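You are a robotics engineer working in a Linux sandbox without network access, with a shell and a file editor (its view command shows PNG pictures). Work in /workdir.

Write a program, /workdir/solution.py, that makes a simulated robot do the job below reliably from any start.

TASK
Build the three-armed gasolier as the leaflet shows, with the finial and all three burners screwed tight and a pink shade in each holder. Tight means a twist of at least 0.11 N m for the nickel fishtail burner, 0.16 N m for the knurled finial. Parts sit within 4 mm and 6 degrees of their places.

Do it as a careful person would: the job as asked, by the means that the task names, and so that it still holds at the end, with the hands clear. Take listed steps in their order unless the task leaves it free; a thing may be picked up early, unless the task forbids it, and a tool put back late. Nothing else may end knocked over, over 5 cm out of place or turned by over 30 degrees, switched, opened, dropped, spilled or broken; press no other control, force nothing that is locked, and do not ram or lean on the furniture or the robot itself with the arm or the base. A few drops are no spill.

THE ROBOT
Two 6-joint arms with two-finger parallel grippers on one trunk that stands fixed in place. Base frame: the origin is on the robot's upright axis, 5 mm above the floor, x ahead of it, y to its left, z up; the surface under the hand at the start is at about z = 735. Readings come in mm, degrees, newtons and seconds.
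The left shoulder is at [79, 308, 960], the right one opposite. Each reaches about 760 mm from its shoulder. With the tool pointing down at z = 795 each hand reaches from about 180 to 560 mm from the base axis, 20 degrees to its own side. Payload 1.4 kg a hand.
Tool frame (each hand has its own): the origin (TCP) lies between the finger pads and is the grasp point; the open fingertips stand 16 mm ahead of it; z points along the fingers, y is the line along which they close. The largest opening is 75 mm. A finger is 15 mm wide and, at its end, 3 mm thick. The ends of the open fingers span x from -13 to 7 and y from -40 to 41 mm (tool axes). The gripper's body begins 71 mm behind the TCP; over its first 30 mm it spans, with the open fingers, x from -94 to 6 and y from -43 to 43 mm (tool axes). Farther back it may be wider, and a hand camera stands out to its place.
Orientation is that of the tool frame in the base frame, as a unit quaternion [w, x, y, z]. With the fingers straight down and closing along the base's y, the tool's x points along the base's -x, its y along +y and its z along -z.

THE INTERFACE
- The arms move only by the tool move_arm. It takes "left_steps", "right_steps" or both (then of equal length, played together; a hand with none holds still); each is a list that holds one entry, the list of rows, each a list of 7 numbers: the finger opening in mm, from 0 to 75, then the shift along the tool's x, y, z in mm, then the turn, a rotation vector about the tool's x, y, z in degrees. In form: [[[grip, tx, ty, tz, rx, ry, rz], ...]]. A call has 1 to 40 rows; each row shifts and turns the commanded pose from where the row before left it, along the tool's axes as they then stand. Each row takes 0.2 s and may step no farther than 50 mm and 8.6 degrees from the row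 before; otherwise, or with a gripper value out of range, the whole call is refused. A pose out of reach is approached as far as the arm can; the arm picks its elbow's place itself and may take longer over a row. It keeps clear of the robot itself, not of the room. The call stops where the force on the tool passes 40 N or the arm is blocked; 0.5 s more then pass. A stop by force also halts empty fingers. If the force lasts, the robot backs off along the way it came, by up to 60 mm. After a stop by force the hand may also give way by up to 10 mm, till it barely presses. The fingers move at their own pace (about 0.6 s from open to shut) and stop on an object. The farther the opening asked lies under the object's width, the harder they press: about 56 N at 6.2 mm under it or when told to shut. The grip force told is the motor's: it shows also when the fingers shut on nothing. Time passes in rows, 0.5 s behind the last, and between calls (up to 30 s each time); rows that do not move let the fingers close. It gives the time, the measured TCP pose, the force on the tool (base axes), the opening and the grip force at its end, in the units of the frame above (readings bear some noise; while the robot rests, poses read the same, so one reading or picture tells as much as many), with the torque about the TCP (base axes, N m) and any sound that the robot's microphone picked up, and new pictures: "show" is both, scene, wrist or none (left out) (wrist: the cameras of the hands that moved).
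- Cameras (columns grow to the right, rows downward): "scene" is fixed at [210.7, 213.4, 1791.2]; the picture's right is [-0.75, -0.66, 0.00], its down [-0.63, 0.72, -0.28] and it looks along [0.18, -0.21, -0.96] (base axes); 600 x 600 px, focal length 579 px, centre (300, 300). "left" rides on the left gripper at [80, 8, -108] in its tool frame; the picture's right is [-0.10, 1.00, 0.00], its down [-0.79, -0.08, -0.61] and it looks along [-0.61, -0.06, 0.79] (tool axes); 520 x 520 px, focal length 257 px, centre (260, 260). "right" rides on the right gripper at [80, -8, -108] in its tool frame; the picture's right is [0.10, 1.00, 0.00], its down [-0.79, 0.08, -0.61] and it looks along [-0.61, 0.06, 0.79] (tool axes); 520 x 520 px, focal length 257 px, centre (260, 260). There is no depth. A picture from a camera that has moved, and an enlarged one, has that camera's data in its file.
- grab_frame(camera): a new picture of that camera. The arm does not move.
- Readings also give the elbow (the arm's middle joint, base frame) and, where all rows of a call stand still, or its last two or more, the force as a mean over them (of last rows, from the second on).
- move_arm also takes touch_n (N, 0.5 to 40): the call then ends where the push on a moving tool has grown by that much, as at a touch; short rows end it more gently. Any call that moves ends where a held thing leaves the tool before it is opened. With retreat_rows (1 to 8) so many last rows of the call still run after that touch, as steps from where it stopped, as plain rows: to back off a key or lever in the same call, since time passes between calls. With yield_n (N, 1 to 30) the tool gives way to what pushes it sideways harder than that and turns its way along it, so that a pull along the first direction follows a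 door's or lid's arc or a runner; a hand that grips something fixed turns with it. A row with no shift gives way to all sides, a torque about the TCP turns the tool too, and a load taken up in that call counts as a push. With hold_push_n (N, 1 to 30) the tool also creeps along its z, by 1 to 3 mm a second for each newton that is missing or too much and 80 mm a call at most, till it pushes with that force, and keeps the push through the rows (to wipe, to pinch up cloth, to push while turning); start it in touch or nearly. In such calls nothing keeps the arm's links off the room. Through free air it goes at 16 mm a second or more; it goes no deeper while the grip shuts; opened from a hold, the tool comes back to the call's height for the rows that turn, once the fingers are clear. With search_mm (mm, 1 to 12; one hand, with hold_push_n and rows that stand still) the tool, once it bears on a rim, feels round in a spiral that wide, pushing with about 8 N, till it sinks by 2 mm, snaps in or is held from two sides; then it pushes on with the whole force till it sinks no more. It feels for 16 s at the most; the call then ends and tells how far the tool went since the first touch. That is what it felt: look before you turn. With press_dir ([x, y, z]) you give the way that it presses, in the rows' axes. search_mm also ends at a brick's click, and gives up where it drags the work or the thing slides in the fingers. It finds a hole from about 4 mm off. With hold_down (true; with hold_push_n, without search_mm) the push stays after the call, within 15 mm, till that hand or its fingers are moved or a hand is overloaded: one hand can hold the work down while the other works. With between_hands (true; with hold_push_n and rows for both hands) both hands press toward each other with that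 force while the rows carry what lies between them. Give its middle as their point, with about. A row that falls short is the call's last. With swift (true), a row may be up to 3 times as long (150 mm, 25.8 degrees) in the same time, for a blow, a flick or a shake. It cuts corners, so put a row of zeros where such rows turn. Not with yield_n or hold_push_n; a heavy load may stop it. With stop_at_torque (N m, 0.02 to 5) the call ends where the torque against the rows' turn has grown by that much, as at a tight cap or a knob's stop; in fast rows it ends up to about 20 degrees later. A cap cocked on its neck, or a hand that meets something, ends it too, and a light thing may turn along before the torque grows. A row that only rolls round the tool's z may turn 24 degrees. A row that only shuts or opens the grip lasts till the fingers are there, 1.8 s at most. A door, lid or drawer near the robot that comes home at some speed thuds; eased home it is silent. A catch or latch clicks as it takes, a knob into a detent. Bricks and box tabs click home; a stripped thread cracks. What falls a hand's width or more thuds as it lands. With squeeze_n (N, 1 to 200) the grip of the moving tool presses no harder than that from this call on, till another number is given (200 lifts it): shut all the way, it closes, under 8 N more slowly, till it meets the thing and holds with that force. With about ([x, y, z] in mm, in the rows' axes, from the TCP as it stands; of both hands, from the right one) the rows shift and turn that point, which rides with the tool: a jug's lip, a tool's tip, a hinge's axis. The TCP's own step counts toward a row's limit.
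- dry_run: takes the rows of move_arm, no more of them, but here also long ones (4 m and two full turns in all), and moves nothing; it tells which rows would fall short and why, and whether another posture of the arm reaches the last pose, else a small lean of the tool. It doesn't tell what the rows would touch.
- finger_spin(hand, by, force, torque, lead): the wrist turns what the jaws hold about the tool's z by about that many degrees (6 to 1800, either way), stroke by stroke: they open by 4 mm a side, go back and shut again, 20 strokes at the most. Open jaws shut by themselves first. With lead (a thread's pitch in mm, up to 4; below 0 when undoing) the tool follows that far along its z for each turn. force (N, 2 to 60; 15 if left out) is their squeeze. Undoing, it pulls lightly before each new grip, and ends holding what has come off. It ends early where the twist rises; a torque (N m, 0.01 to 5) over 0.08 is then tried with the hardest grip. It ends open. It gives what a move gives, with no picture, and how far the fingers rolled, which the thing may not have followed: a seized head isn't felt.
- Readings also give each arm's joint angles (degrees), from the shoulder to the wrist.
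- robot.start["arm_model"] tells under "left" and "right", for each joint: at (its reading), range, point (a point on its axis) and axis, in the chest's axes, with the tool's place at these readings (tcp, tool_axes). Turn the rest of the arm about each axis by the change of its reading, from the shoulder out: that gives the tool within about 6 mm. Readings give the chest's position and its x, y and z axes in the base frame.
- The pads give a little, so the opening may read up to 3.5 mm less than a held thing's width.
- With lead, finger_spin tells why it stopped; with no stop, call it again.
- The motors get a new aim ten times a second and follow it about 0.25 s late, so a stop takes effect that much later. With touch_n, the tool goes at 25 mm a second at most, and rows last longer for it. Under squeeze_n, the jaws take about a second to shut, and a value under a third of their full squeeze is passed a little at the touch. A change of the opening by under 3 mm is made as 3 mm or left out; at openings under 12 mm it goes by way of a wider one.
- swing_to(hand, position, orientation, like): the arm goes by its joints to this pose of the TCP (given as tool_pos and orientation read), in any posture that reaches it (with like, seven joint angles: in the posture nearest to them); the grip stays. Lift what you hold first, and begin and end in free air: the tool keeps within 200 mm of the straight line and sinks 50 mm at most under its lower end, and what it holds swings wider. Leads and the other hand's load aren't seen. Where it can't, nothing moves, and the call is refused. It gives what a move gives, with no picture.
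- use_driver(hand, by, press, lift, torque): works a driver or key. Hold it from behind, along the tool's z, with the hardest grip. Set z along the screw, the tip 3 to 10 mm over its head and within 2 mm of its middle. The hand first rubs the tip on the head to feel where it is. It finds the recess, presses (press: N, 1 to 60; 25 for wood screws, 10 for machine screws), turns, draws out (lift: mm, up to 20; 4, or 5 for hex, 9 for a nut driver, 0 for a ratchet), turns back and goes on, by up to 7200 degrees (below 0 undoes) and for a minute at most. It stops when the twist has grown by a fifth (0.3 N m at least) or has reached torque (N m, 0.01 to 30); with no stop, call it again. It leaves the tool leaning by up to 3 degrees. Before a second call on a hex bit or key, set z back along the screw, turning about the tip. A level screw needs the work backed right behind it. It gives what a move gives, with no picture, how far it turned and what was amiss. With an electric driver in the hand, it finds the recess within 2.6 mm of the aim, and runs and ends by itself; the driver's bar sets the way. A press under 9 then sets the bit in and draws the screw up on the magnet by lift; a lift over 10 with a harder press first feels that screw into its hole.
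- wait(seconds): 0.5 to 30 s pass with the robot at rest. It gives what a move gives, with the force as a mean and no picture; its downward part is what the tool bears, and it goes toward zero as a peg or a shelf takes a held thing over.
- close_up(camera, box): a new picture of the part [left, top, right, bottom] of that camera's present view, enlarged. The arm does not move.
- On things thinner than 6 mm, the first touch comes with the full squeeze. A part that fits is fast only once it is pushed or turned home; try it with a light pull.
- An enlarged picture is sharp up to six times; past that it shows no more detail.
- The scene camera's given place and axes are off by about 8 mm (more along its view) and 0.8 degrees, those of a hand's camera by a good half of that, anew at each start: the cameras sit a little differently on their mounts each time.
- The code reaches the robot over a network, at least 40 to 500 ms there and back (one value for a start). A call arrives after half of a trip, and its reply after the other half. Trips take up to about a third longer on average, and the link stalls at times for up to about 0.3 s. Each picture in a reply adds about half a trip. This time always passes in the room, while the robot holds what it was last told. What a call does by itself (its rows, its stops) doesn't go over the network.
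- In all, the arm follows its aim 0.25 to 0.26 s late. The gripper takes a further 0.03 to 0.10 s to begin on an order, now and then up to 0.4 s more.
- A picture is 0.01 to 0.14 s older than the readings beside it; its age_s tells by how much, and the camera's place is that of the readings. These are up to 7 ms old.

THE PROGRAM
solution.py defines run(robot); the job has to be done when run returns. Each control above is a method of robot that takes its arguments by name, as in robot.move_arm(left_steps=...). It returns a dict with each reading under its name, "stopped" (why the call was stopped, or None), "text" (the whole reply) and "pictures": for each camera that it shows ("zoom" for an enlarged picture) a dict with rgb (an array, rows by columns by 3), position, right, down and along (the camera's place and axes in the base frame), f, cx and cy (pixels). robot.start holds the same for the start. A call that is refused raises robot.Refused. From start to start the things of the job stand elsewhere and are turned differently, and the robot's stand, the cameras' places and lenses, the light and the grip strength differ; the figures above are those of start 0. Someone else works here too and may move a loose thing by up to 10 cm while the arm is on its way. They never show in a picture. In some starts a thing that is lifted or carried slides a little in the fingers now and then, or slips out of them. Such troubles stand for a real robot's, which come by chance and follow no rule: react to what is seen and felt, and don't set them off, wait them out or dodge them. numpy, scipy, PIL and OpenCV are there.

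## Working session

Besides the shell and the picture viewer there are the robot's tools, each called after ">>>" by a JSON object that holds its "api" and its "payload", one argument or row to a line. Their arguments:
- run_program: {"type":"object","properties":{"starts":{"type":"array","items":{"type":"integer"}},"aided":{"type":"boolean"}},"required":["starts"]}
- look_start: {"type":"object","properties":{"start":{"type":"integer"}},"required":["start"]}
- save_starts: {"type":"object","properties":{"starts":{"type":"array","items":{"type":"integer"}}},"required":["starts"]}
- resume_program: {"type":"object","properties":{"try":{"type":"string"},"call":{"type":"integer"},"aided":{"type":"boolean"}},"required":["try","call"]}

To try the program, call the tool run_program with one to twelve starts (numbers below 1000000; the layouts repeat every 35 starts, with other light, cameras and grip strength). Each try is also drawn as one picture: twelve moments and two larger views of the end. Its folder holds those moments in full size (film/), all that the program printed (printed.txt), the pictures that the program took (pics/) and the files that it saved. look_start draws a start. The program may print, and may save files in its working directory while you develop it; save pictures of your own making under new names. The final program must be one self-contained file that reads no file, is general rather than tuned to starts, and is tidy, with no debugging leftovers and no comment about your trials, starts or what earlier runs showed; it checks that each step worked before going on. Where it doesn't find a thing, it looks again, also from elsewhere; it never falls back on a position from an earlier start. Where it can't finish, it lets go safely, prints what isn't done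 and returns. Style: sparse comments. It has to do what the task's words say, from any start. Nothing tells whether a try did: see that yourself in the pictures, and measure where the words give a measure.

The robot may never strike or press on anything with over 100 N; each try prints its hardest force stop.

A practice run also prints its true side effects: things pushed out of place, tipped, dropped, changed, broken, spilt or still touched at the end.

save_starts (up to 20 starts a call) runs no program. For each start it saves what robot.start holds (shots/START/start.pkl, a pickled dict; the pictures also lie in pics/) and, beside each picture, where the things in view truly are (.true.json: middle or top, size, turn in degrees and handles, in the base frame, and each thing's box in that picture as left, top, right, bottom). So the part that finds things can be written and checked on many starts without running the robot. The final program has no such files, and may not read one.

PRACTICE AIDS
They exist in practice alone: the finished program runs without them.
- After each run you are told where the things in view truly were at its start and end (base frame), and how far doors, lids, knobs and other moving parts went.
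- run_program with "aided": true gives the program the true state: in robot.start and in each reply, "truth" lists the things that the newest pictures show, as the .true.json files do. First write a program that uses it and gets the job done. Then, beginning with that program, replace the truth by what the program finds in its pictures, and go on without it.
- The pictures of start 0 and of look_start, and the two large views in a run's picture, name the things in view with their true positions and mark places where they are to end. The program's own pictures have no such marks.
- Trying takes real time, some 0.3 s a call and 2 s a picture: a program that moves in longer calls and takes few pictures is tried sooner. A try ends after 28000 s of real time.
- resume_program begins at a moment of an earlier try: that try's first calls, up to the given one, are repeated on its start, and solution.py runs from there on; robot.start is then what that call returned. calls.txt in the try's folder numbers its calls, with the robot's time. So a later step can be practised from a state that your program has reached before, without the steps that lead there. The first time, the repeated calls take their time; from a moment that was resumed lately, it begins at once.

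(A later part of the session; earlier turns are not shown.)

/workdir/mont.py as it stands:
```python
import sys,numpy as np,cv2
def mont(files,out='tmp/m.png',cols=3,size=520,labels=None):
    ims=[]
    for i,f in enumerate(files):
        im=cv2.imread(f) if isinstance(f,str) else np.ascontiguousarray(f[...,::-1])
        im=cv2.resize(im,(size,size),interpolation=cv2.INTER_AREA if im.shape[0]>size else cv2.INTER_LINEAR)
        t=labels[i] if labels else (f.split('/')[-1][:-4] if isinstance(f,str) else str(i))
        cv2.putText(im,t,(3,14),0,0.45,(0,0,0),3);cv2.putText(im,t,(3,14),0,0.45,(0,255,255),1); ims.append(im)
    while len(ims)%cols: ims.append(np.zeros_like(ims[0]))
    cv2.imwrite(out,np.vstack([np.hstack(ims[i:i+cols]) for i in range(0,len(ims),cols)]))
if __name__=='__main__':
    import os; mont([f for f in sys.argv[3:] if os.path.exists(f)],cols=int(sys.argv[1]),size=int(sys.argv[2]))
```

```bash
cd /workdir && cat t.sh m.sh v.sh; ls runs/030_start277 | head -50; cat runs/030_start277/printed.txt | tail -30; sh t.sh 030_start277 440 535 | cut -c1-220
```

```text
# t.sh RUN from to : raw log between calls
awk -v a=$2 -v b=$3 '$1>=a && $1<=b' runs/$1/log.txt | grep -vE " (glide|feel|off|set_grip|next_step|free_hand|recover|park|make_way|reserved|-> \[\[) ?" | sed -E 's/np.float64\(([-0-9]*\.[0-9]?)[0-9e-]*\)/\1/g; s/ +/ /g; s/\. / /g; s/\.\]/]/g' | awk '{$2="";print}' | uniq | cut -c1-${4:-130}
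# m.sh RUN : moves and troubles only
grep -E " (move|move_stand|TROUBLE|take_stock|put_aside|tighten|SAG|STOPPED) ?" runs/$1/log.txt | sed -E 's/ +/ /g; s/\. / /g; s/\.\]/]/g; s/\.[0-9]+//g; s/\) [a-z]+\[.*$/)/; s/\[ /[/g' | awk '{$2="";print}' | uniq | cut -c1-${2:-100}
# v.sh RUN cols size n...
r=$1; c=$2; s=$3; shift 3; python mont.py $c $s $(for n in "$@"; do printf "runs/$r/v/%04d.jpg " $n; done)
calls.txt
film
film.png
log.txt
pics
printed.txt
s122.pkl
s162.pkl
s18.pkl
s198.pkl
s226.pkl
s253.pkl
s350.pkl
s386.pkl
s418.pkl
s470.pkl
s49.pkl
s510.pkl
s534.pkl
s561.pkl
s585.pkl
s652.pkl
s682.pkl
s699.pkl
s732.pkl
s747.pkl
s764.pkl
s792.pkl
s810.pkl
s826.pkl
s842.pkl
s86.pkl
s861.pkl
s882.pkl
s912.pkl
s928.pkl
solution.py
v
The finial is tight at 0.20 N m.
Trying again: no room to leave the holder.
Trying again: the holder is not where it was.
Trying again: the holder is not where it was.
Trying again: out of reach.
Trying again: out of reach.
Trying again: out of reach.
Giving up: the holder could not be fitted. Not done: holder, burner, burner, burner, shade, shade, shade.
440  left x3.9 0.7s arm arm cov fin hol bur bur sha sha hol
441  scene x6.1 0.2s sta arm cov fin hol
441  -> True
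443  right x1.9 0.3s sta arm cov hol bur
444  left x4.3 0.4s arm cov fin hol bur bur sha hol
445  scene x6.1 0.2s sta arm cov fin hol
445  miss [3.2 1.1 0.7] 0.67 [0.6 0.7 0.5 0.4 0.3 1.6]
447  right x2.0 0.3s sta arm cov hol bur
448  left x4.3 0.4s arm cov fin hol bur bur sha hol
449  scene x6.1 0.2s sta arm cov fin hol
449  miss [0.5 5.6 0.2] 0.66 [0.6 0.7 0.5 0.4 0.3 1.6]
449  settle right [343.5 -7.4 895.3]/10
456  peck [ 1.9 -4.3 0.6] [-2.5, -1.5, 3.4]
457  home [1.2 6.9 0.4] [-2.9, -2.7, 3.2]
457  -> 71.00
457  let_go right holder[342 -7 868] 71.00 arm[356 32 839]
458  TEXT heard: thud
458  rise right
459  verify holder[343 -6 853]
460  right x2.3 0.3s sta arm cov hol-
461  left x4.5 0.4s arm cov fin hol- bur bur sha hol
462  scene x6.1 0.3s sta arm cov fin hol-
462  face right [342.5 -7.7 867.7] 220
462  travel right [341.6 -67.1 939.9]/5 75
464  right x2.3 0.3s sta arm(3) cov hol-
465  left x4.7 0.4s arm cov fin hol- bur bur sha hol
466  scene x6.1 0.2s sta cov fin hol-
466  face left [342.5 -7.6 867.7] 220
466  travel left [375.4 33.4 924.5]/26 75
468  right x2.6 0.2s sta arm hol-
469  left x2.8 0.3s sta arm cov hol-
470  scene x6.1 0.2s sta cov hol-
470  SEATED holder [5.5 9.1 0.3] False None
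470  lose holder[343 -8 868]
470  -> False
470  take_stock
471  scene x3.2 0.1s
472  scene x2.9 0.3s hol(122) bur bur bur
473  scene x3.0 0.5s sta arm cov hol(3) bur bur bur
474  scene x2.8 0.4s sta arm arm cov hol(2) bur hol
475  scene x3.1 0.2s arm cov hol bur
476  scene x2.6 0.1s hol
477  scene x2.9 0.1s hol
478  scene x3.0 0.2s sta hol
479  left x1.5 0.3s sta arm cov fin hol(6) bur
480  left x1.5 0.4s sta arm cov fin hol bur
481  left x1.7 0.3s sta arm cov fin
482  left x1.7 0.3s sta cov fin
483  left x1.9 0.2s sta cov fin
484  right x1.6 0.5s sta arm cov fin hol hol bur sha
485  right x1.7 0.2s arm hol bur bur bur sha
486  right x1.4 0.4s sta arm hol bur bur bur sha sha
486  unblock holder[335 -44 754]
486  -> (right g(0,20,0.0) [269 -13.4 741.3]/0 False 12.27)
486  move burner[ 333 -191 769] (right g(0,20,0.0) [269 -13.4 741.3]/0 False 12.27)
486  pick burner[ 333 -191 769] right g(0,20,0.0) (0.56 [ 333.3 -190.5 782.3]/0 39.70 [0 0 1])
486  take right burner[ 333 -191 769] g(0,20,0.0) (0.56 [ 333.3 -190.5 782.3]/0 39.70 [0 0 1])
486  reach_for right burner[ 333 -191 769] [ 333.3 -190.5 782.3]/0 39.70 [0 0 1]
486  face left [378.9 98.7 858.6] 371.84 <function Rig.park.<locals>.cost at 0x7fb03cdde480> 170
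486  travel left [343.2 390.6 955.2]/58 75
487  travel right [ 333.3 -190.5 822.3]/0 39.70
488  check_on right burner[ 333 -191 769]
489  right x1.0 0.3s hol bur bur bur
490  right x2.6 0.2s bur bur bur
490  -> True
492  right x2.5 0.1s bur bur bur
494  right x2.2 0.2s bur bur bur
496  right x2.2 0.3s bur bur bur
497  rise right way=[0 0 1]
499  right x2.2 0.1s hol bur bur
500  left x6.1 0.1s bur sha
500  set_down right burner[ 333 -191 806] [269 -13.4 741.3]/0
500  carry right burner[ 333 -191 806] [269 -13.4 741.3]/0
500  travel right [268.9 -13.1 813.2]/0
501  -> (0.34 [268.9 -13.1 773.2]/0 39.70 [0 0 1])
502  right x1.2 0.6s sta arm- hol bur
503  right x2.2 0.2s sta hol bur
506  let_go right burner[270 -13 760] 39.70
507  rise right
508  check_on right burner[269 -13 760]
509  right x1.0 0.5s sta arm(2) cov hol bur
510  right x2.7 0.2s hol bur
510  -> True
510  unblock holder[335 -44 754]
510  -> False
510  fetch holder[335 -44 754] (g(-50,51,0.0) g(-40,51,0.0) g(-30,51,0.0) g(-20,51,0.0) g(-10,51,0.0) g(0,51,0.0) g(10,51,0.0) g(2
510  awkward [(2.6, array([ 0.9, 0.6, -0 , 0.6, 0.2, 0.5, -0 , 0 ])), (1.0, array([ 0.9, 0 , -0 , 0.1, -0 , 0.4, -0 , -0 ]))]
510  pick holder[335 -44 754] right g(-126,51,0.8) (0.75 [334.9 -53 759.8]/38 61 [-0 -0 1])
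510  take right holder[335 -44 754] g(-126,51,0.8) (0.75 [334.9 -53 759.8]/38 61 [-0 -0 1])
510  reach_for right holder[335 -44 754] [334.9 -53 759.8]/38 61 [-0 -0 1]
510  travel right [334.9 -53.7 799.8]/38 61
511  check_on right holder[335 -44 754]
512  right x1.0 0.7s sta arm arm hol bur bur hol
513  right x2.3 0.4s sta hol bur bur
514  scene x6.1 0.2s arm hol bur
514  -> True
516  right x2.3 0.3s sta hol bur bur
518  right x2.2 0.4s sta hol bur bur-
520  right x2.2 0.4s sta hol bur gone:burner
521  rise right way=[-0 -0 1]
523  right x2.2 0.6s sta arm arm hol(3) bur+new
523  put_aside right holder[331 -45 788]
523  set_down right holder[331 -45 788] [260.1 -92.6 779.9]/57
523  carry right holder[331 -45 788] [260.1 -92.6 779.9]/57
523  travel right [ 255.4 -103.7 828.6]/12
524  -> (0.33 [ 255.4 -103.7 788.6]/12 71.00 [0 0 1])
525  right x1.0 0.3s hol(2) bur bur bur
526  right x2.2 0.3s sta hol bur bur
529  let_go right holder[258 -97 776] 71.00
530  rise right
531  check_on right holder[256 -97 776]
532  right x1.0 0.7s hol- bur bur bur
533  right x2.7 0.4s hol
534  scene x6.1 0.1s hol bur
534  -> False
534  -> True
534  unblock holder[ 248 -113 759]
534  -> False
534  unblock holder[ 248 -113 759] 150
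534  -> (right g(100,20,0.0) [ 386.1 -249.1 760.3]/88 False 12.89)
534  move burner[ 325 -109 761] (right g(100,20,0.0) [ 386.1 -249.1 760.3]/88 False 12.89)
534  pick burner[ 325 -109 761] right g(100,20,0.0) (0.59 [ 325.1 -108.7 771.2]/10 39.70 [0 0 1])
534  take right burner[ 325 -109 761] g(100,20,0.0) (0.59 [ 325.1 -108.7 771.2]/10 39.70 [0 0 1])
534  reach_for right burner[ 325 -109 761] [ 325.1 -108.7 771.2]/10 39.70 [0 0 1]
534  travel right [ 325.1 -108.7 811.2]/10 39.70
535  check_on right burner[ 325 -109 761]
```

View /workdir/runs/030_start277/film.png

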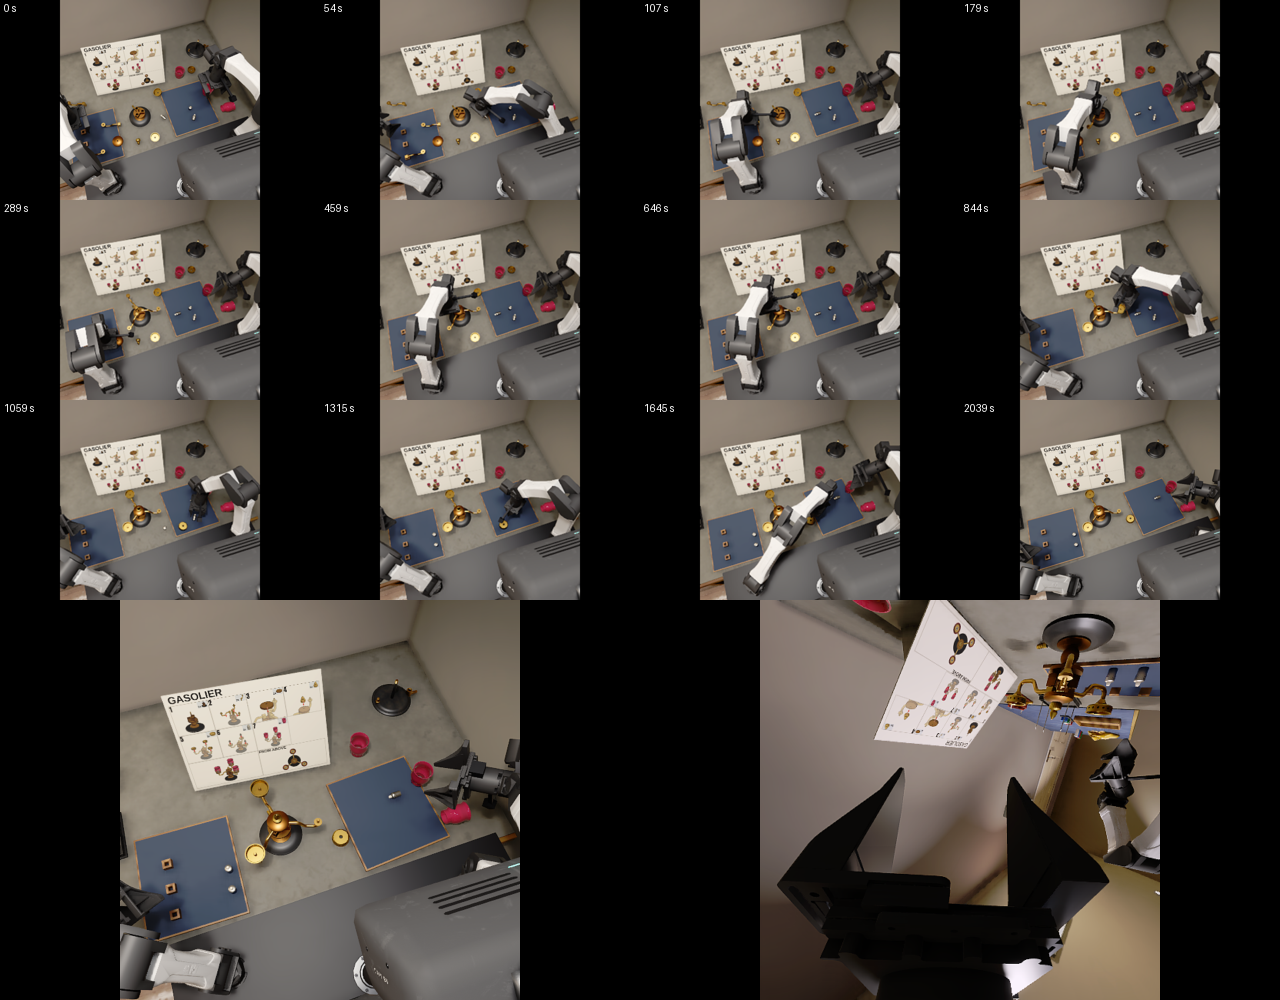

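```bash
cd /workdir && sh t.sh 030_start277 418 441 | cut -c1-200; grep -n "STUD_TOP\|STUD_FLOOR\|HOLDER_FLOOR" src/parts.py | head; sh v.sh 030_start277 3 420 447 448 449 460 461 462; grep -h " home " runs/02[5-9]_*/log.txt runs/030_*/log.txt | wc -l
```

```text
418  scene x6.1 0.2s sta arm cov fin hol
418  SEATED holder [ 0.3 -0.3 0.5] True <307 178 858 y-69 t1>
418  -> True
418  -> (right g(-10,51,0.0) [343.5 -6.6 852.9]/1 True 4.34)
418  move holder[ 580 -303 748] (right g(-10,51,0.0) [343.5 -6.6 852.9]/1 True 4.34) holder[344 -7 853]
418  pick holder[ 580 -303 748] right g(-10,51,0.0) (0.71 [ 579.4 -304.9 760.6]/10 71.00 [0 0 1])
418  take right holder[ 580 -303 748] g(-10,51,0.0) (0.71 [ 579.4 -304.9 760.6]/10 71.00 [0 0 1])
418  reach_for right holder[ 580 -303 748] [ 579.4 -304.9 760.6]/10 71.00 [0 0 1]
418  face left [378.5 98.2 857.9] 372.42 <function Rig.park.<locals>.cost at 0x7fb03cdcc5e0> 170
418  travel left [341.9 410.2 977.6]/47 75
419  travel right [ 579.4 -304.9 800.6]/10 71.00
420  check_on right holder[ 580 -303 748]
421  right x1.0 0.7s hol sha sha
422  right x2.8 0.2s hol
423  scene x6.1 0.4s hol sha
423  -> True
425  right x2.6 0.1s hol
427  right x2.2 0.1s hol
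429  right x2.2 0.1s hol
431  right x2.2 0.1s hol
432  rise right way=[0 0 1]
434  right x2.3 0.1s hol
435  left x6.1 0.2s cov fin hol sha
436  scene x6.1 0.1s hol sha
436  insert right holder[ 578 -304 776] holder[343 -7 853]
436  carry right holder[ 578 -304 776] [343.2 -6.5 853.2]/1 37.90 holder[343 -7 853]
436  travel right [343.7 -7.6 916.9]/10
437  -> (0.32 [343.7 -7.6 879 ]/10 71.00 [0 0 1])
437  check_on right arm[356 32 839] holder[345 -8 896]
438  right x1.1 0.5s sta cov fin hol hol bur bur bur
439  right x2.1 0.3s sta arm cov hol bur
440  left x3.9 0.7s arm arm cov fin hol bur bur sha sha hol
441  scene x6.1 0.2s sta arm cov fin hol
441  -> True
6:STUD_OUT, STUD_FLOOR, STUD_TOP, BLOCK_TOP = 84.65, 42.2, 55.1, 38.7
7:HOLDER_FLOOR, COVER_TOP, BOARD_TOP, BOARDS_APART = 3.05, 14.9, 9.0, 571.0
35:        Lathe([0, 29.5, 5.2, 30, 9, 35.9, 10.75, 38, 11.05, STUD_FLOOR, 3.85, 42.5, 3.9, 52.6, 2.95, STUD_TOP,
36:               0, STUD_TOP], STUD_OUT),
44:    'holder': Shape([Lathe([5.15, 0, 22, 0, 24.25, 2.6, 25.55, 15.15, 22.8, 15.25, 21.65, 13.4, 21.7, HOLDER_FLOOR,
45:                            4.15, HOLDER_FLOOR])]),
541
```

View /workdir/tmp/m.png

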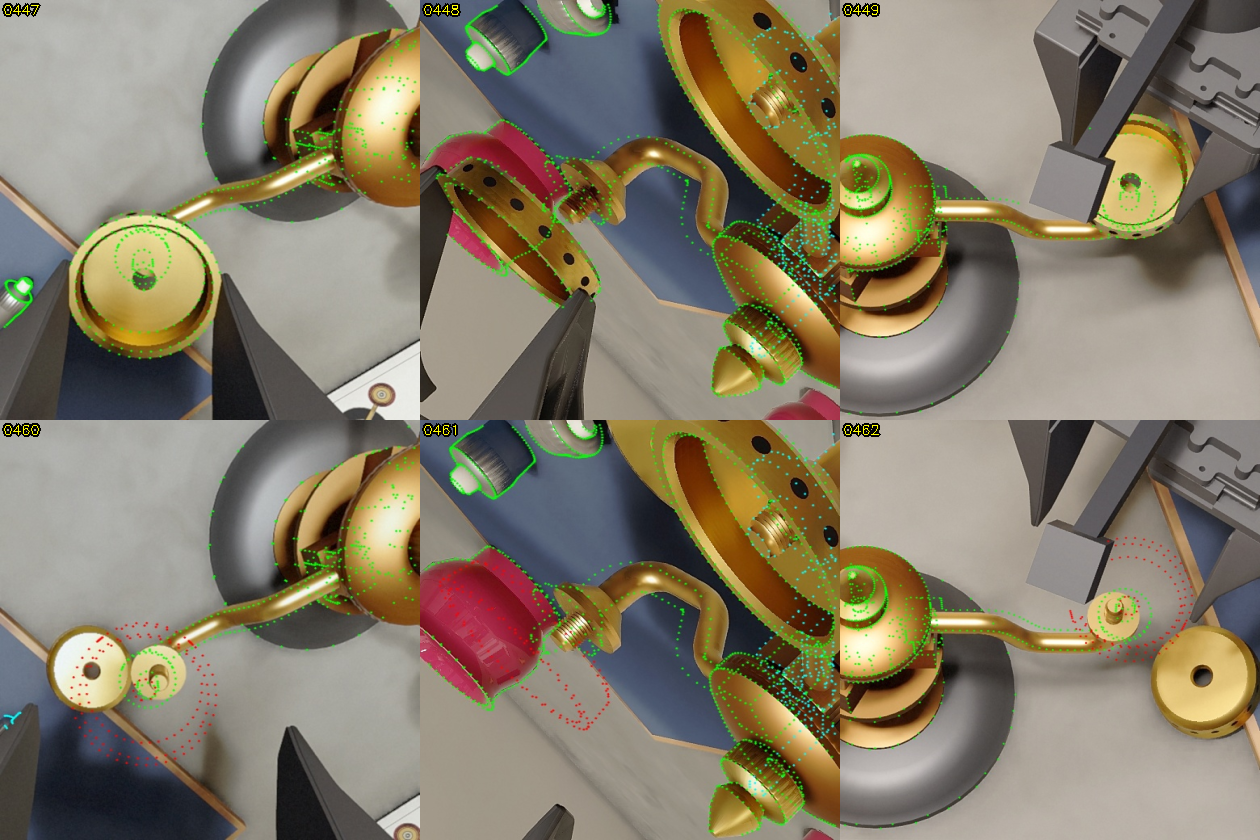

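```bash
cd /workdir && grep SEATED runs/030_start277/log.txt | cut -c1-150; sed -n 1,420p src/world.py
```

```text
  86   139      SEATED arm [0.8 1.  2.8] True <442 118 836 y17 t2>
 122   199      SEATED arm [0.1 1.1 2. ] True <332 144 836 y137 t2>
 162   264      SEATED arm [0.3 0.4 1.9] True <365 37 836 y-103 t2>
 198   320      SEATED cover [0.2 1.2 0.4] True <379 100 857 y45 t0>
 253   413      SEATED finial [0.2 6.6 0.2] True <380 100 887 y-148 t0>
 350   686      SEATED finial [0.3 0.5 0.4] True <376 98 881 y160 t0>
 386   736      SEATED holder [ 0.7 -0.1  0.7] True <480 119 858 y9 t1>
 418   792      SEATED holder [ 0.3 -0.3  0.5] True <307 178 858 y-69 t1>
 470   876      SEATED holder [5.5 9.1 0.3] False None


# ---- One Kalman filter holds the errors of the arms and cameras together with the poses of all things.

JOINT_OFFSET, JOINT_OFFSET_SD = (0, 0.35, 0.1, 0.6, 0, 0), (0.3, 0.5, 0.5, 3, 1.8, 2.4)
JOINT_FLEX = np.array([0, 0.045, 0, 0.43, 0.76, 0])  # degrees to the N m
JOINT_LASH = np.array([0.15, 0.04, 0.01, 0.015, 0.05, 0.045])
JOINT_WANDER = np.array([0.09, 0.06, 0.06, 0.12, 0.12, 0.12])
STAND_SHIFT = np.array([1, 1, 0, 0, 0, 1.5])
SLIDE = np.array([4.5, 0.8, 4.5, 3.5, 8, 3.5])
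BOARDS = ('board', 'rack')
FIXTURES = BOARDS + ('leaflet',)
ROUND = ('cover', 'finial', 'holder', 'burner', 'shade')
SCREWED = ('finial', 'burner')
AREAS = {'stand': 10000, 'arm': 1300, 'holder': 1700, 'cover': 2100, 'burner': 520, 'finial': 520, 'shade': 3600}
EVERY_WAY = [rot([0, 0, 137.5 * i]) @ rot([0, np.degrees(np.arccos(z)), 0])
             for i, z in enumerate(np.linspace(1, -1, 90))]

Fit = namedtuple('Fit', 'T weight rest edges share')
NO_FIT = Fit(None, None, None, 0.0, 0.0)


def about(centre, step):
    """A shift, and a turn about centre."""
    R = rot(step[3:])
    return pose(R, centre - R @ centre + step[:3])


def step_to(centre, T):
    return np.r_[apply(T, centre) - centre, rotvec(T[:3, :3])]


def twists(points, axes):
    return np.hstack([np.radians(np.cross(points, axes)), axes]).T


class Node:
    """A frame that rides on its parent. Its errors are counted in its own axes, about its centre."""

    def __init__(self, local, parent=None, centre=(0, 0, 0)):
        self.local, self.parent, self.centre = local, parent, np.array(centre, float)

    @property
    def T(self):
        return self.parent.T @ self.local if self.parent else self.local

    @property
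    def place(self):
        return apply(self.T, self.centre)

    def twists(self):
        R = self.T[:3, :3]
        return np.hstack([np.vstack([R, 0 * R]), twists(self.place, R.T)])

    def correct(self, step):
        self.local = self.local @ about(self.centre, step)


class Thing(Node):
    belief = best_scale = match = 0.0

    def __init__(self, kind, local, parent=None):
        super().__init__(local, parent, SHAPES[kind].middle * [kind == 'arm', 0, 1])
        self.kind, self.shape = kind, SHAPES[kind]
        self.seen = self.missed = -1
        self.searches, self.settled = 0, False

    @property
    def keyed(self):
        return self.kind not in ROUND

    @property
    def held(self):
        return isinstance(self.parent, Hand)

    def ousts(self, other):
        """Whether two things claim one place, and this one has the better claim."""
        apart = np.linalg.norm(self.place - other.place)
        if self.kind == other.kind and not self.parent and 14 <= apart < self.shape.high[1]:
            return (self.seen, self.match) >= (other.seen, other.match)
        return apart < 14 and (self.seen, self.belief) >= (other.seen, other.belief)

    def sliding(self):
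        J = np.linalg.solve(self.twists(), Node(self.parent.T, centre=(0, 0, 9)).twists()) * SLIDE
        return J @ J.T

    def nearest(self, T):
        """Of the poses in which this thing looks the same as at T, the one nearest to its present pose."""
        if self.kind in ROUND:
            return pose(turning(self.T[:3, 2], T[:3, 2]) @ self.T[:3, :3], T[:3, 3])
        turns = SOCKETS if self.kind == 'stand' else SOCKETS[:1]
        return max((T @ pose(S[:3, :3]) for S in turns), key=lambda A: A[:3, 0] @ self.T[:3, 0])


class Hand(Node):
    """The true tool frame, from the motors' readings and the errors of the joints."""

    def __init__(self, name):
        foot = np.array([60, 300 * SIDE[name], 960])
        super().__init__(None, Node(about(foot, np.array([0, 0, 0, 0, -0.86, 0])), centre=foot))
        self.name, self.q, self.width, self.weight = name, None, 75.0, 0.0
        self.offset, self.wander, self.lash = np.array(JOINT_OFFSET, float), np.zeros(6), np.zeros(6)

    def error(self, q):
        points, axes, T = arm_frames(self.name, q)
        masses = [(1.2, points[1:3].mean(0), 1), (1.0, points[2:4].mean(0), 2), (0.45, points[4], 3),
                  (0.9, apply(T, [-44, 0, -90]), 5), (self.weight / 9.81, T[:3, 3], 5)]
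        torque = sum(kg * 9.81e-3 * (np.cross(UP, at - points) * axes).sum(1) * (np.arange(6) <= last)
                     for kg, at, last in masses)
        return self.offset + self.wander + JOINT_FLEX * torque

    def correct(self, step):
        self.offset, self.wander = self.offset + step[:6], self.wander + step[6:]
        self.joints = self.q + self.error(self.q) + self.lash
        self.points, self.axes, self.local = arm_frames(self.name, self.joints)

    def twists(self):
        base = self.parent.T
        return np.tile(twists(apply(base, self.points), self.axes @ base[:3, :3].T), 2)

    def solve(self, T):
        return joints_for(self.name, inv(self.parent.T) @ T, self.offset)

    def poses(self, joints):
        return self.parent.T @ arm_frames(self.name, joints)[2]

    def solids(self, T=None, width=None):
        T, width = self.T if T is None else T, self.width if width is None else width
        return [(PALMS[self.name], T)] + [(FINGERS[s], T @ pose(None, (0, s * width / 2, 0))) for s in (1, -1)]

    def balls(self, joints=None):
        centres, radii = link_balls(self.name, *((self.points, self.axes) if joints is None
                                                 else arm_frames(self.name, joints)[:2]))
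        return apply(self.parent.T, centres), radii

    def gripper(self, width):
        balls = gripper_balls(self.name)
        return balls[:, :3] + np.outer(balls[:, 4], (0, width / 2, 0)), balls[:, 3]


@lru_cache(None)
def rest_turns(kind):
    """The ways in which a part can lie on a level top."""
    if kind == 'arm':
        return [rot(v) for v in ([0, 3, 0], [0, -28, 0], [80, 0, 0], [-80, 0, 0])]
    tilts = {'stand': [0], 'finial': [0, 90, 113], 'burner': [0, 88], 'shade': [0, 76, 89, 180]}.get(kind, [0, 180])
    return [rot([0, tilt, 0]) for tilt in tilts]


def off_rest(kind, T):
    """By how many degrees a part would tilt to lie on a level top."""
    return min((np.degrees(np.arccos(R[2, 2]) - np.arccos(np.clip(T[2, 2], -1, 1))) for R in rest_turns(kind)), key=abs)


class World:
    fallen = ()

    def __init__(self):
        self.slots, self.P = {}, np.zeros((0, 0))
        self.things, self.cameras, self.hints, self.looks = [], {}, [], 0
        self.hands = {name: Hand(name) for name in HANDS}
        for hand in self.hands.values():
            self.add(hand.parent, (12, 3, 3, 0.2, 0.4, 0.2))
            self.add(hand, np.r_[JOINT_OFFSET_SD, JOINT_WANDER])
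        self.table = self.add(Node(pose(None, (0, 0, 740))), (0, 0, 8, 0, 0, 0))
        self.nipple_votes = np.zeros(3)

    def add(self, node, sd):
        self.slots[node], node.prior = len(self.P) + np.arange(len(sd)), np.array(sd, float)
        self.P = block_diag(self.P, np.diag(np.square(sd)))
        if isinstance(node, Thing):
            self.things.append(node)
        return node

    def remove(self, thing):
        gone = self.slots.pop(thing)
        self.things.remove(thing)
        self.P = np.delete(np.delete(self.P, gone, 0), gone, 1)
        self.slots = {node: at - 6 * (at > gone[0]) for node, at in self.slots.items()}

    def all(self, *kinds):
        return [t for t in self.things if t.kind in kinds]

    def one(self, kind):
        return next(iter(self.all(kind)), None)

    def besides(self, thing):
        return [t for t in self.things if t is not thing]

    def loose(self, *kinds):
        return [t for t in self.all(*(kinds or COUNT)) if t.parent is None and t.kind != 'stand']

    def lacking(self, kind):
        return sum(t.belief >= 1.3 or bool(t.parent) for t in self.all(kind)) < COUNT[kind]

    def held(self, hand):
        return next((t for t in self.things if t.parent is hand), None)

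    def other(self, hand):
        return next(h for h in self.hands.values() if h is not hand)

    @property
    def level(self):
        return self.table.local[2, 3]

    @property
    def room(self):
        """The frame on the table midway between the two boards."""
        a, b = self.one('board').T, self.one('rack').T
        ways = [a[:3, 1], b[:3, 1], unit(b[:3, 3] - a[:3, 3]), self.one('leaflet').T[:3, 1]]
        y = unit(np.median(ways, 0) * (1, 1, 0))
        return pose(np.column_stack([np.cross(y, UP), y, UP]), (a[:3, 3] + b[:3, 3]) / 2)

    def jacobian(self, node, against=None):
        """How the errors move a node against another one, or against the base, in the node's axes."""
        J = np.zeros((6, len(self.P)))
        for link, sign in ((node, 1), (against, -1)):
            while link:
                if link in self.slots:
                    J[:, self.slots[link]] += sign * link.twists()
                link = link.parent
        return np.linalg.solve(node.twists(), J)

    def covariance(self, node, against=None):
        J = self.jacobian(node, against)
        return J @ self.P @ J.T

    def update(self, H, misses, noise, gate=np.inf):
        S = H @ self.P @ H.T + noise
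        if misses @ np.linalg.solve(S, misses) > gate:
            return False
        gain = np.linalg.solve(S, H @ self.P).T
        self.P -= gain @ S @ gain.T
        self.P, step = (self.P + self.P.T) / 2, gain @ misses
        for node, at in self.slots.items():
            node.correct(step[at])
        return True

    def loosen(self, node, sd, frame=None):
        """The node may have moved by so much along and about its own axes, or those of another frame."""
        J = np.eye(6) if frame is None else np.linalg.solve(node.twists(), Node(frame).twists())
        self.P[np.ix_(self.slots[node], self.slots[node])] += J @ np.diag(np.square(sd)) @ J.T

    def jolt(self, size):
        """A touch may have shifted the stand, and the arms in their sockets."""
        stand = self.one('stand')
        self.loosen(stand, size * STAND_SHIFT)
        for arm in self.all('arm'):
            if arm.parent is stand:
                self.loosen(arm, (0, 0, 0.1, 0.2, 0.3, 0.6), arm.T)

    def slide(self, part, size):
        """A held part may have slid between the fingers."""
        self.P[np.ix_(self.slots[part], self.slots[part])] += size ** 2 * part.sliding()

    def doubt(self, node, share):
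        """Gives up some of what was learnt about a camera and its arm."""
        while node:
            at = self.slots[node]
            self.P[at, at] += (share * node.prior) ** 2
            node = node.parent

    def put(self, thing, parent, local, sd):
        """Forgets where a thing was."""
        at = self.slots[thing]
        self.P[at] = self.P[:, at] = 0
        self.P[at, at] = np.square(sd)
        thing.parent, thing.local, thing.settled = parent, local, False

    def leave(self, thing, hand, T, sd):
        """A hand has left a thing at about this pose."""
        self.put(thing, hand, inv(hand.T) @ T, sd)
        self.attach(thing, None)

    def attach(self, thing, parent):
        A = np.eye(len(self.P))
        A[self.slots[thing]] = self.jacobian(thing, parent)
        self.P = A @ self.P @ A.T
        thing.local, thing.parent, thing.settled = inv(parent.T) @ thing.T if parent else thing.T, parent, False

    def read(self, reply):
        for name, hand in self.hands.items():
            q = np.delete(reply[name + '_joint angles'], 2)
            points, axes, T = arm_frames(name, q)
            J = twists(points - T[:3, 3], axes)[:3]
            q = q + J.T @ np.linalg.solve(J @ J.T + 4 * np.eye(3), reply[name + '_tool_pos'] - T[:3, 3])
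            if hand.q is not None:
                hand.lash = np.clip(hand.lash - (q - hand.q), -JOINT_LASH, JOINT_LASH)
                self.stir(hand, np.abs(q - hand.q))
            hand.q, hand.width = q, reply[name + '_width']
            hand.correct(np.zeros(12))

    def stir(self, hand, moved):
        """A move leaves the joints a little differently than they read."""
        kept, at = np.exp(-moved.max() / 25 - np.clip(moved - 0.05, 0, 0.25)), self.slots[hand][6:]
        self.P[at] *= kept[:, None]
        self.P[:, at] *= kept
        self.P[at, at] += (1 - kept ** 2) * JOINT_WANDER ** 2
        hand.wander = hand.wander * kept

    def view(self, name, data):
        if name not in self.cameras:
            axes = Rotation.from_matrix(np.column_stack([data[k] for k in ('right', 'down', 'along')]))
            T, hand = pose(axes.as_matrix(), data['position']), self.hands.get(name)
            if hand:
                T = inv(arm_frames(name, hand.q)[2]) @ T
            sd = (3, 3, 4.5, 0.3, 0.3, 0.3) if hand else (6, 6, 10, 0.6, 0.6, 0.6)
            self.cameras[name] = self.add(Node(T, hand), sd)
        self.looks += 1
        return View(self, self.cameras[name], Picture(data['rgb'], data['f'], (data['cx'] - 0.5, data['cy'] - 0.5)))

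    def in_sight(self, eye, points, things, hands=None):
        """Whether nothing of these things and of the robot lies between each point and the eye."""
        length, way = np.linalg.norm(eye - points, axis=1) - 25, unit(eye - points)
        clear, solids = np.ones(len(points), bool), [(PLATE, np.eye(4))]
        solids += [(t.shape, raised(t.T, -3) if t.kind in BOARDS else t.T) for t in things]
        for hand in self.hands.values() if hands is None else hands:
            solids += hand.solids()
            centres, radii = hand.balls()
            reach = np.clip(way @ (eye - centres).T, 0, length[:, None])
            clear &= (np.linalg.norm(eye - way[:, None] * reach[..., None] - centres, axis=2) > radii).all(1)
        for shape, T in solids:
            near = clear & (np.linalg.norm(np.cross(way, apply(T, shape.middle) - eye), axis=1) < shape.radius)
            if near.any():
                clear[near] = np.isinf(shape.hit(apply(inv(T), points[near]), way[near] @ T[:3, :3], length[near]))
        return clear

    def ground(self, points, margin=0.0):
        """The height of the table or board under each point, with the boards taken wider by margin."""
        height = np.full(points.shape[:-1], self.level)
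        for board in self.all(*BOARDS):
            x = np.abs(apply(inv(board.T), points)[..., :2])
            height[(x < board.shape.high[:2] + margin).all(-1)] = self.level + BOARD_TOP
        return height

    def uphill(self, point, radius):
        """The way up onto a board whose edge is near a point; zero on level ground."""
        ring = spins(30)[:, :3, 0]
        return (self.ground(point + radius * ring) @ ring).round()

    def leans(self, kind, T):
        """Whether a part at this pose would touch some other thing."""
        corners = apply(T, SHAPES[kind].corners)
        solids = [(t.shape, t.T) for t in self.all('nipple', *COUNT)
                  if np.linalg.norm(t.place - corners.mean(0)) > 15 or t.kind != kind]
        solids.append((RACK_SOCKETS, self.one('rack').T))
        return any(shape.distance(apply(inv(at), corners)).min() < 5 for shape, at in solids)

    def supported(self, kind, T):
        """Whether a part at this pose would neither float, nor topple, nor lie in the table."""
        corners = apply(T, SHAPES[kind].corners)
        gap = (corners[:, 2] - self.ground(corners)).min()
        step = self.ground(corners, 4).max() - self.ground(corners, -4).min()
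        steady = kind == 'arm' or abs(off_rest(kind, T)) < 14 + 2 * step
        return gap > -20 and (gap < 16 and steady or self.leans(kind, T))

    def rest_on(self, thing, height, sd):
        """Its lowest point lies so high above the table."""
        T = thing.T
        low = thing.shape.corners[(thing.shape.corners @ T[2, :3]).argmin()]
        H = np.r_[T[2, :3], 0, 0, 0] @ self.jacobian(thing, self.table)
        return self.update(H[None], np.array([self.level + height - apply(T, low)[2]]), np.eye(1) * sd ** 2, 16)

    def settle(self, thing):
        """Once a part is seen to lie clear of the boards' edges, it is known to rest level."""
        C, corners = self.covariance(thing, self.table), apply(thing.T, thing.shape.corners)
        low = corners[corners[:, 2] < corners[:, 2].min() + BOARD_TOP + 2]
        height = 0.0 if thing.kind == 'stand' else self.ground(low, 4).max() - self.level
        up = thing.T[2, :3]
        way = unit(np.r_[up[:2] + 1e-9, 0])
        miss = off_rest(thing.kind, thing.T)
        axes = np.array([np.cross(way, UP), way])[:2 if abs(up[2]) > 0.9 else 1]
        if thing.kind != 'stand':
            crowded = any(t.shape.distance(apply(inv(t.T), corners[corners[:, 2] > low[:, 2].min() + 3])).min() < 2
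                          for t in self.things if t is not thing)
            if (crowded or self.ground(low, -4).min() - self.level < height or thing.kind == 'arm'
                    or np.trace(axes @ C[3:, 3:] @ axes.T) > 6 or abs(miss) > 4):
                return
        if self.update(axes @ self.jacobian(thing)[3:], np.r_[miss, 0][:len(axes)],
                       np.eye(len(axes)) * (0.1 if thing.kind == 'stand' else 0.5 if len(axes) > 1 else 1.5) ** 2, 12):
            thing.settled = self.rest_on(thing, height, 0.4)

    def at_work(self, points):
        """Whether points lie over the part of the table where the job's things can be."""
        x, y, _ = apply(inv(self.room), points).T
        between = (y > -615) & (y < np.where(x < 95, 580, 430))
        return between & (x > TABLE_EDGE - 35) & (x < 400) & (points[..., 0] < 900)

    def find_boards(self, views):
        """Matches the two parts boards, side by side, against what the views show on the table's plane."""
        grid = np.stack(np.meshgrid(np.arange(-100, 1000, 8), np.arange(-800, 900, 8), self.level + BOARD_TOP), -1)
        grid, shown = grid[:, :, 0], []
        for view in views:
            X, picture = apply(inv(view.camera.T), grid), view.picture
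            steep = np.clip(-2 * unit(grid - view.camera.place)[..., 2], 0, 1) ** 2
            shown.append(picture.read(picture.mask('board'), X) * picture.shows(X) * steep)
        shown, best = np.max(shown, 0).astype('f4'), (0.35, None)
        around = grid[:141, :137] - grid[70, 68]
        for yaw in range(-60, 61, 2):
            x = np.abs(around @ rot([0, 0, yaw]))
            pair = np.clip(np.minimum(145 - x[..., 0], 135 - np.abs(x[..., 1] - BOARDS_APART / 2)) / 16, 0, 1)
            match = cv2.filter2D(shown, -1, pair / pair.sum(), borderType=cv2.BORDER_CONSTANT)
            if match.max() > best[0]:
                best = match.max(), pose(rot([0, 0, yaw]), grid.reshape(-1, 3)[match.argmax()] - BOARD_TOP * UP)
        if best[1] is not None:
            for kind, x, y, sd in (('board', 0, -1, 15), ('rack', 0, 1, 15), ('leaflet', 210, 0, 25)):
                local = inv(self.table.T) @ best[1] @ pose(None, (x, y * BOARDS_APART / 2, 0))
                self.add(Thing(kind, local, self.table), (sd, sd, 0.2, 0.05, 0.05, sd / 5))
        return best[1] is not None


class View:
    """One picture, with the camera that took it."""

    def __init__(self, world, camera, picture):
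        self.world, self.camera, self.picture = world, camera, picture

    def depth(self, thing):
        return max(apply(inv(self.camera.T), thing.place)[2], 300 if thing.kind in FIXTURES else 80)
```

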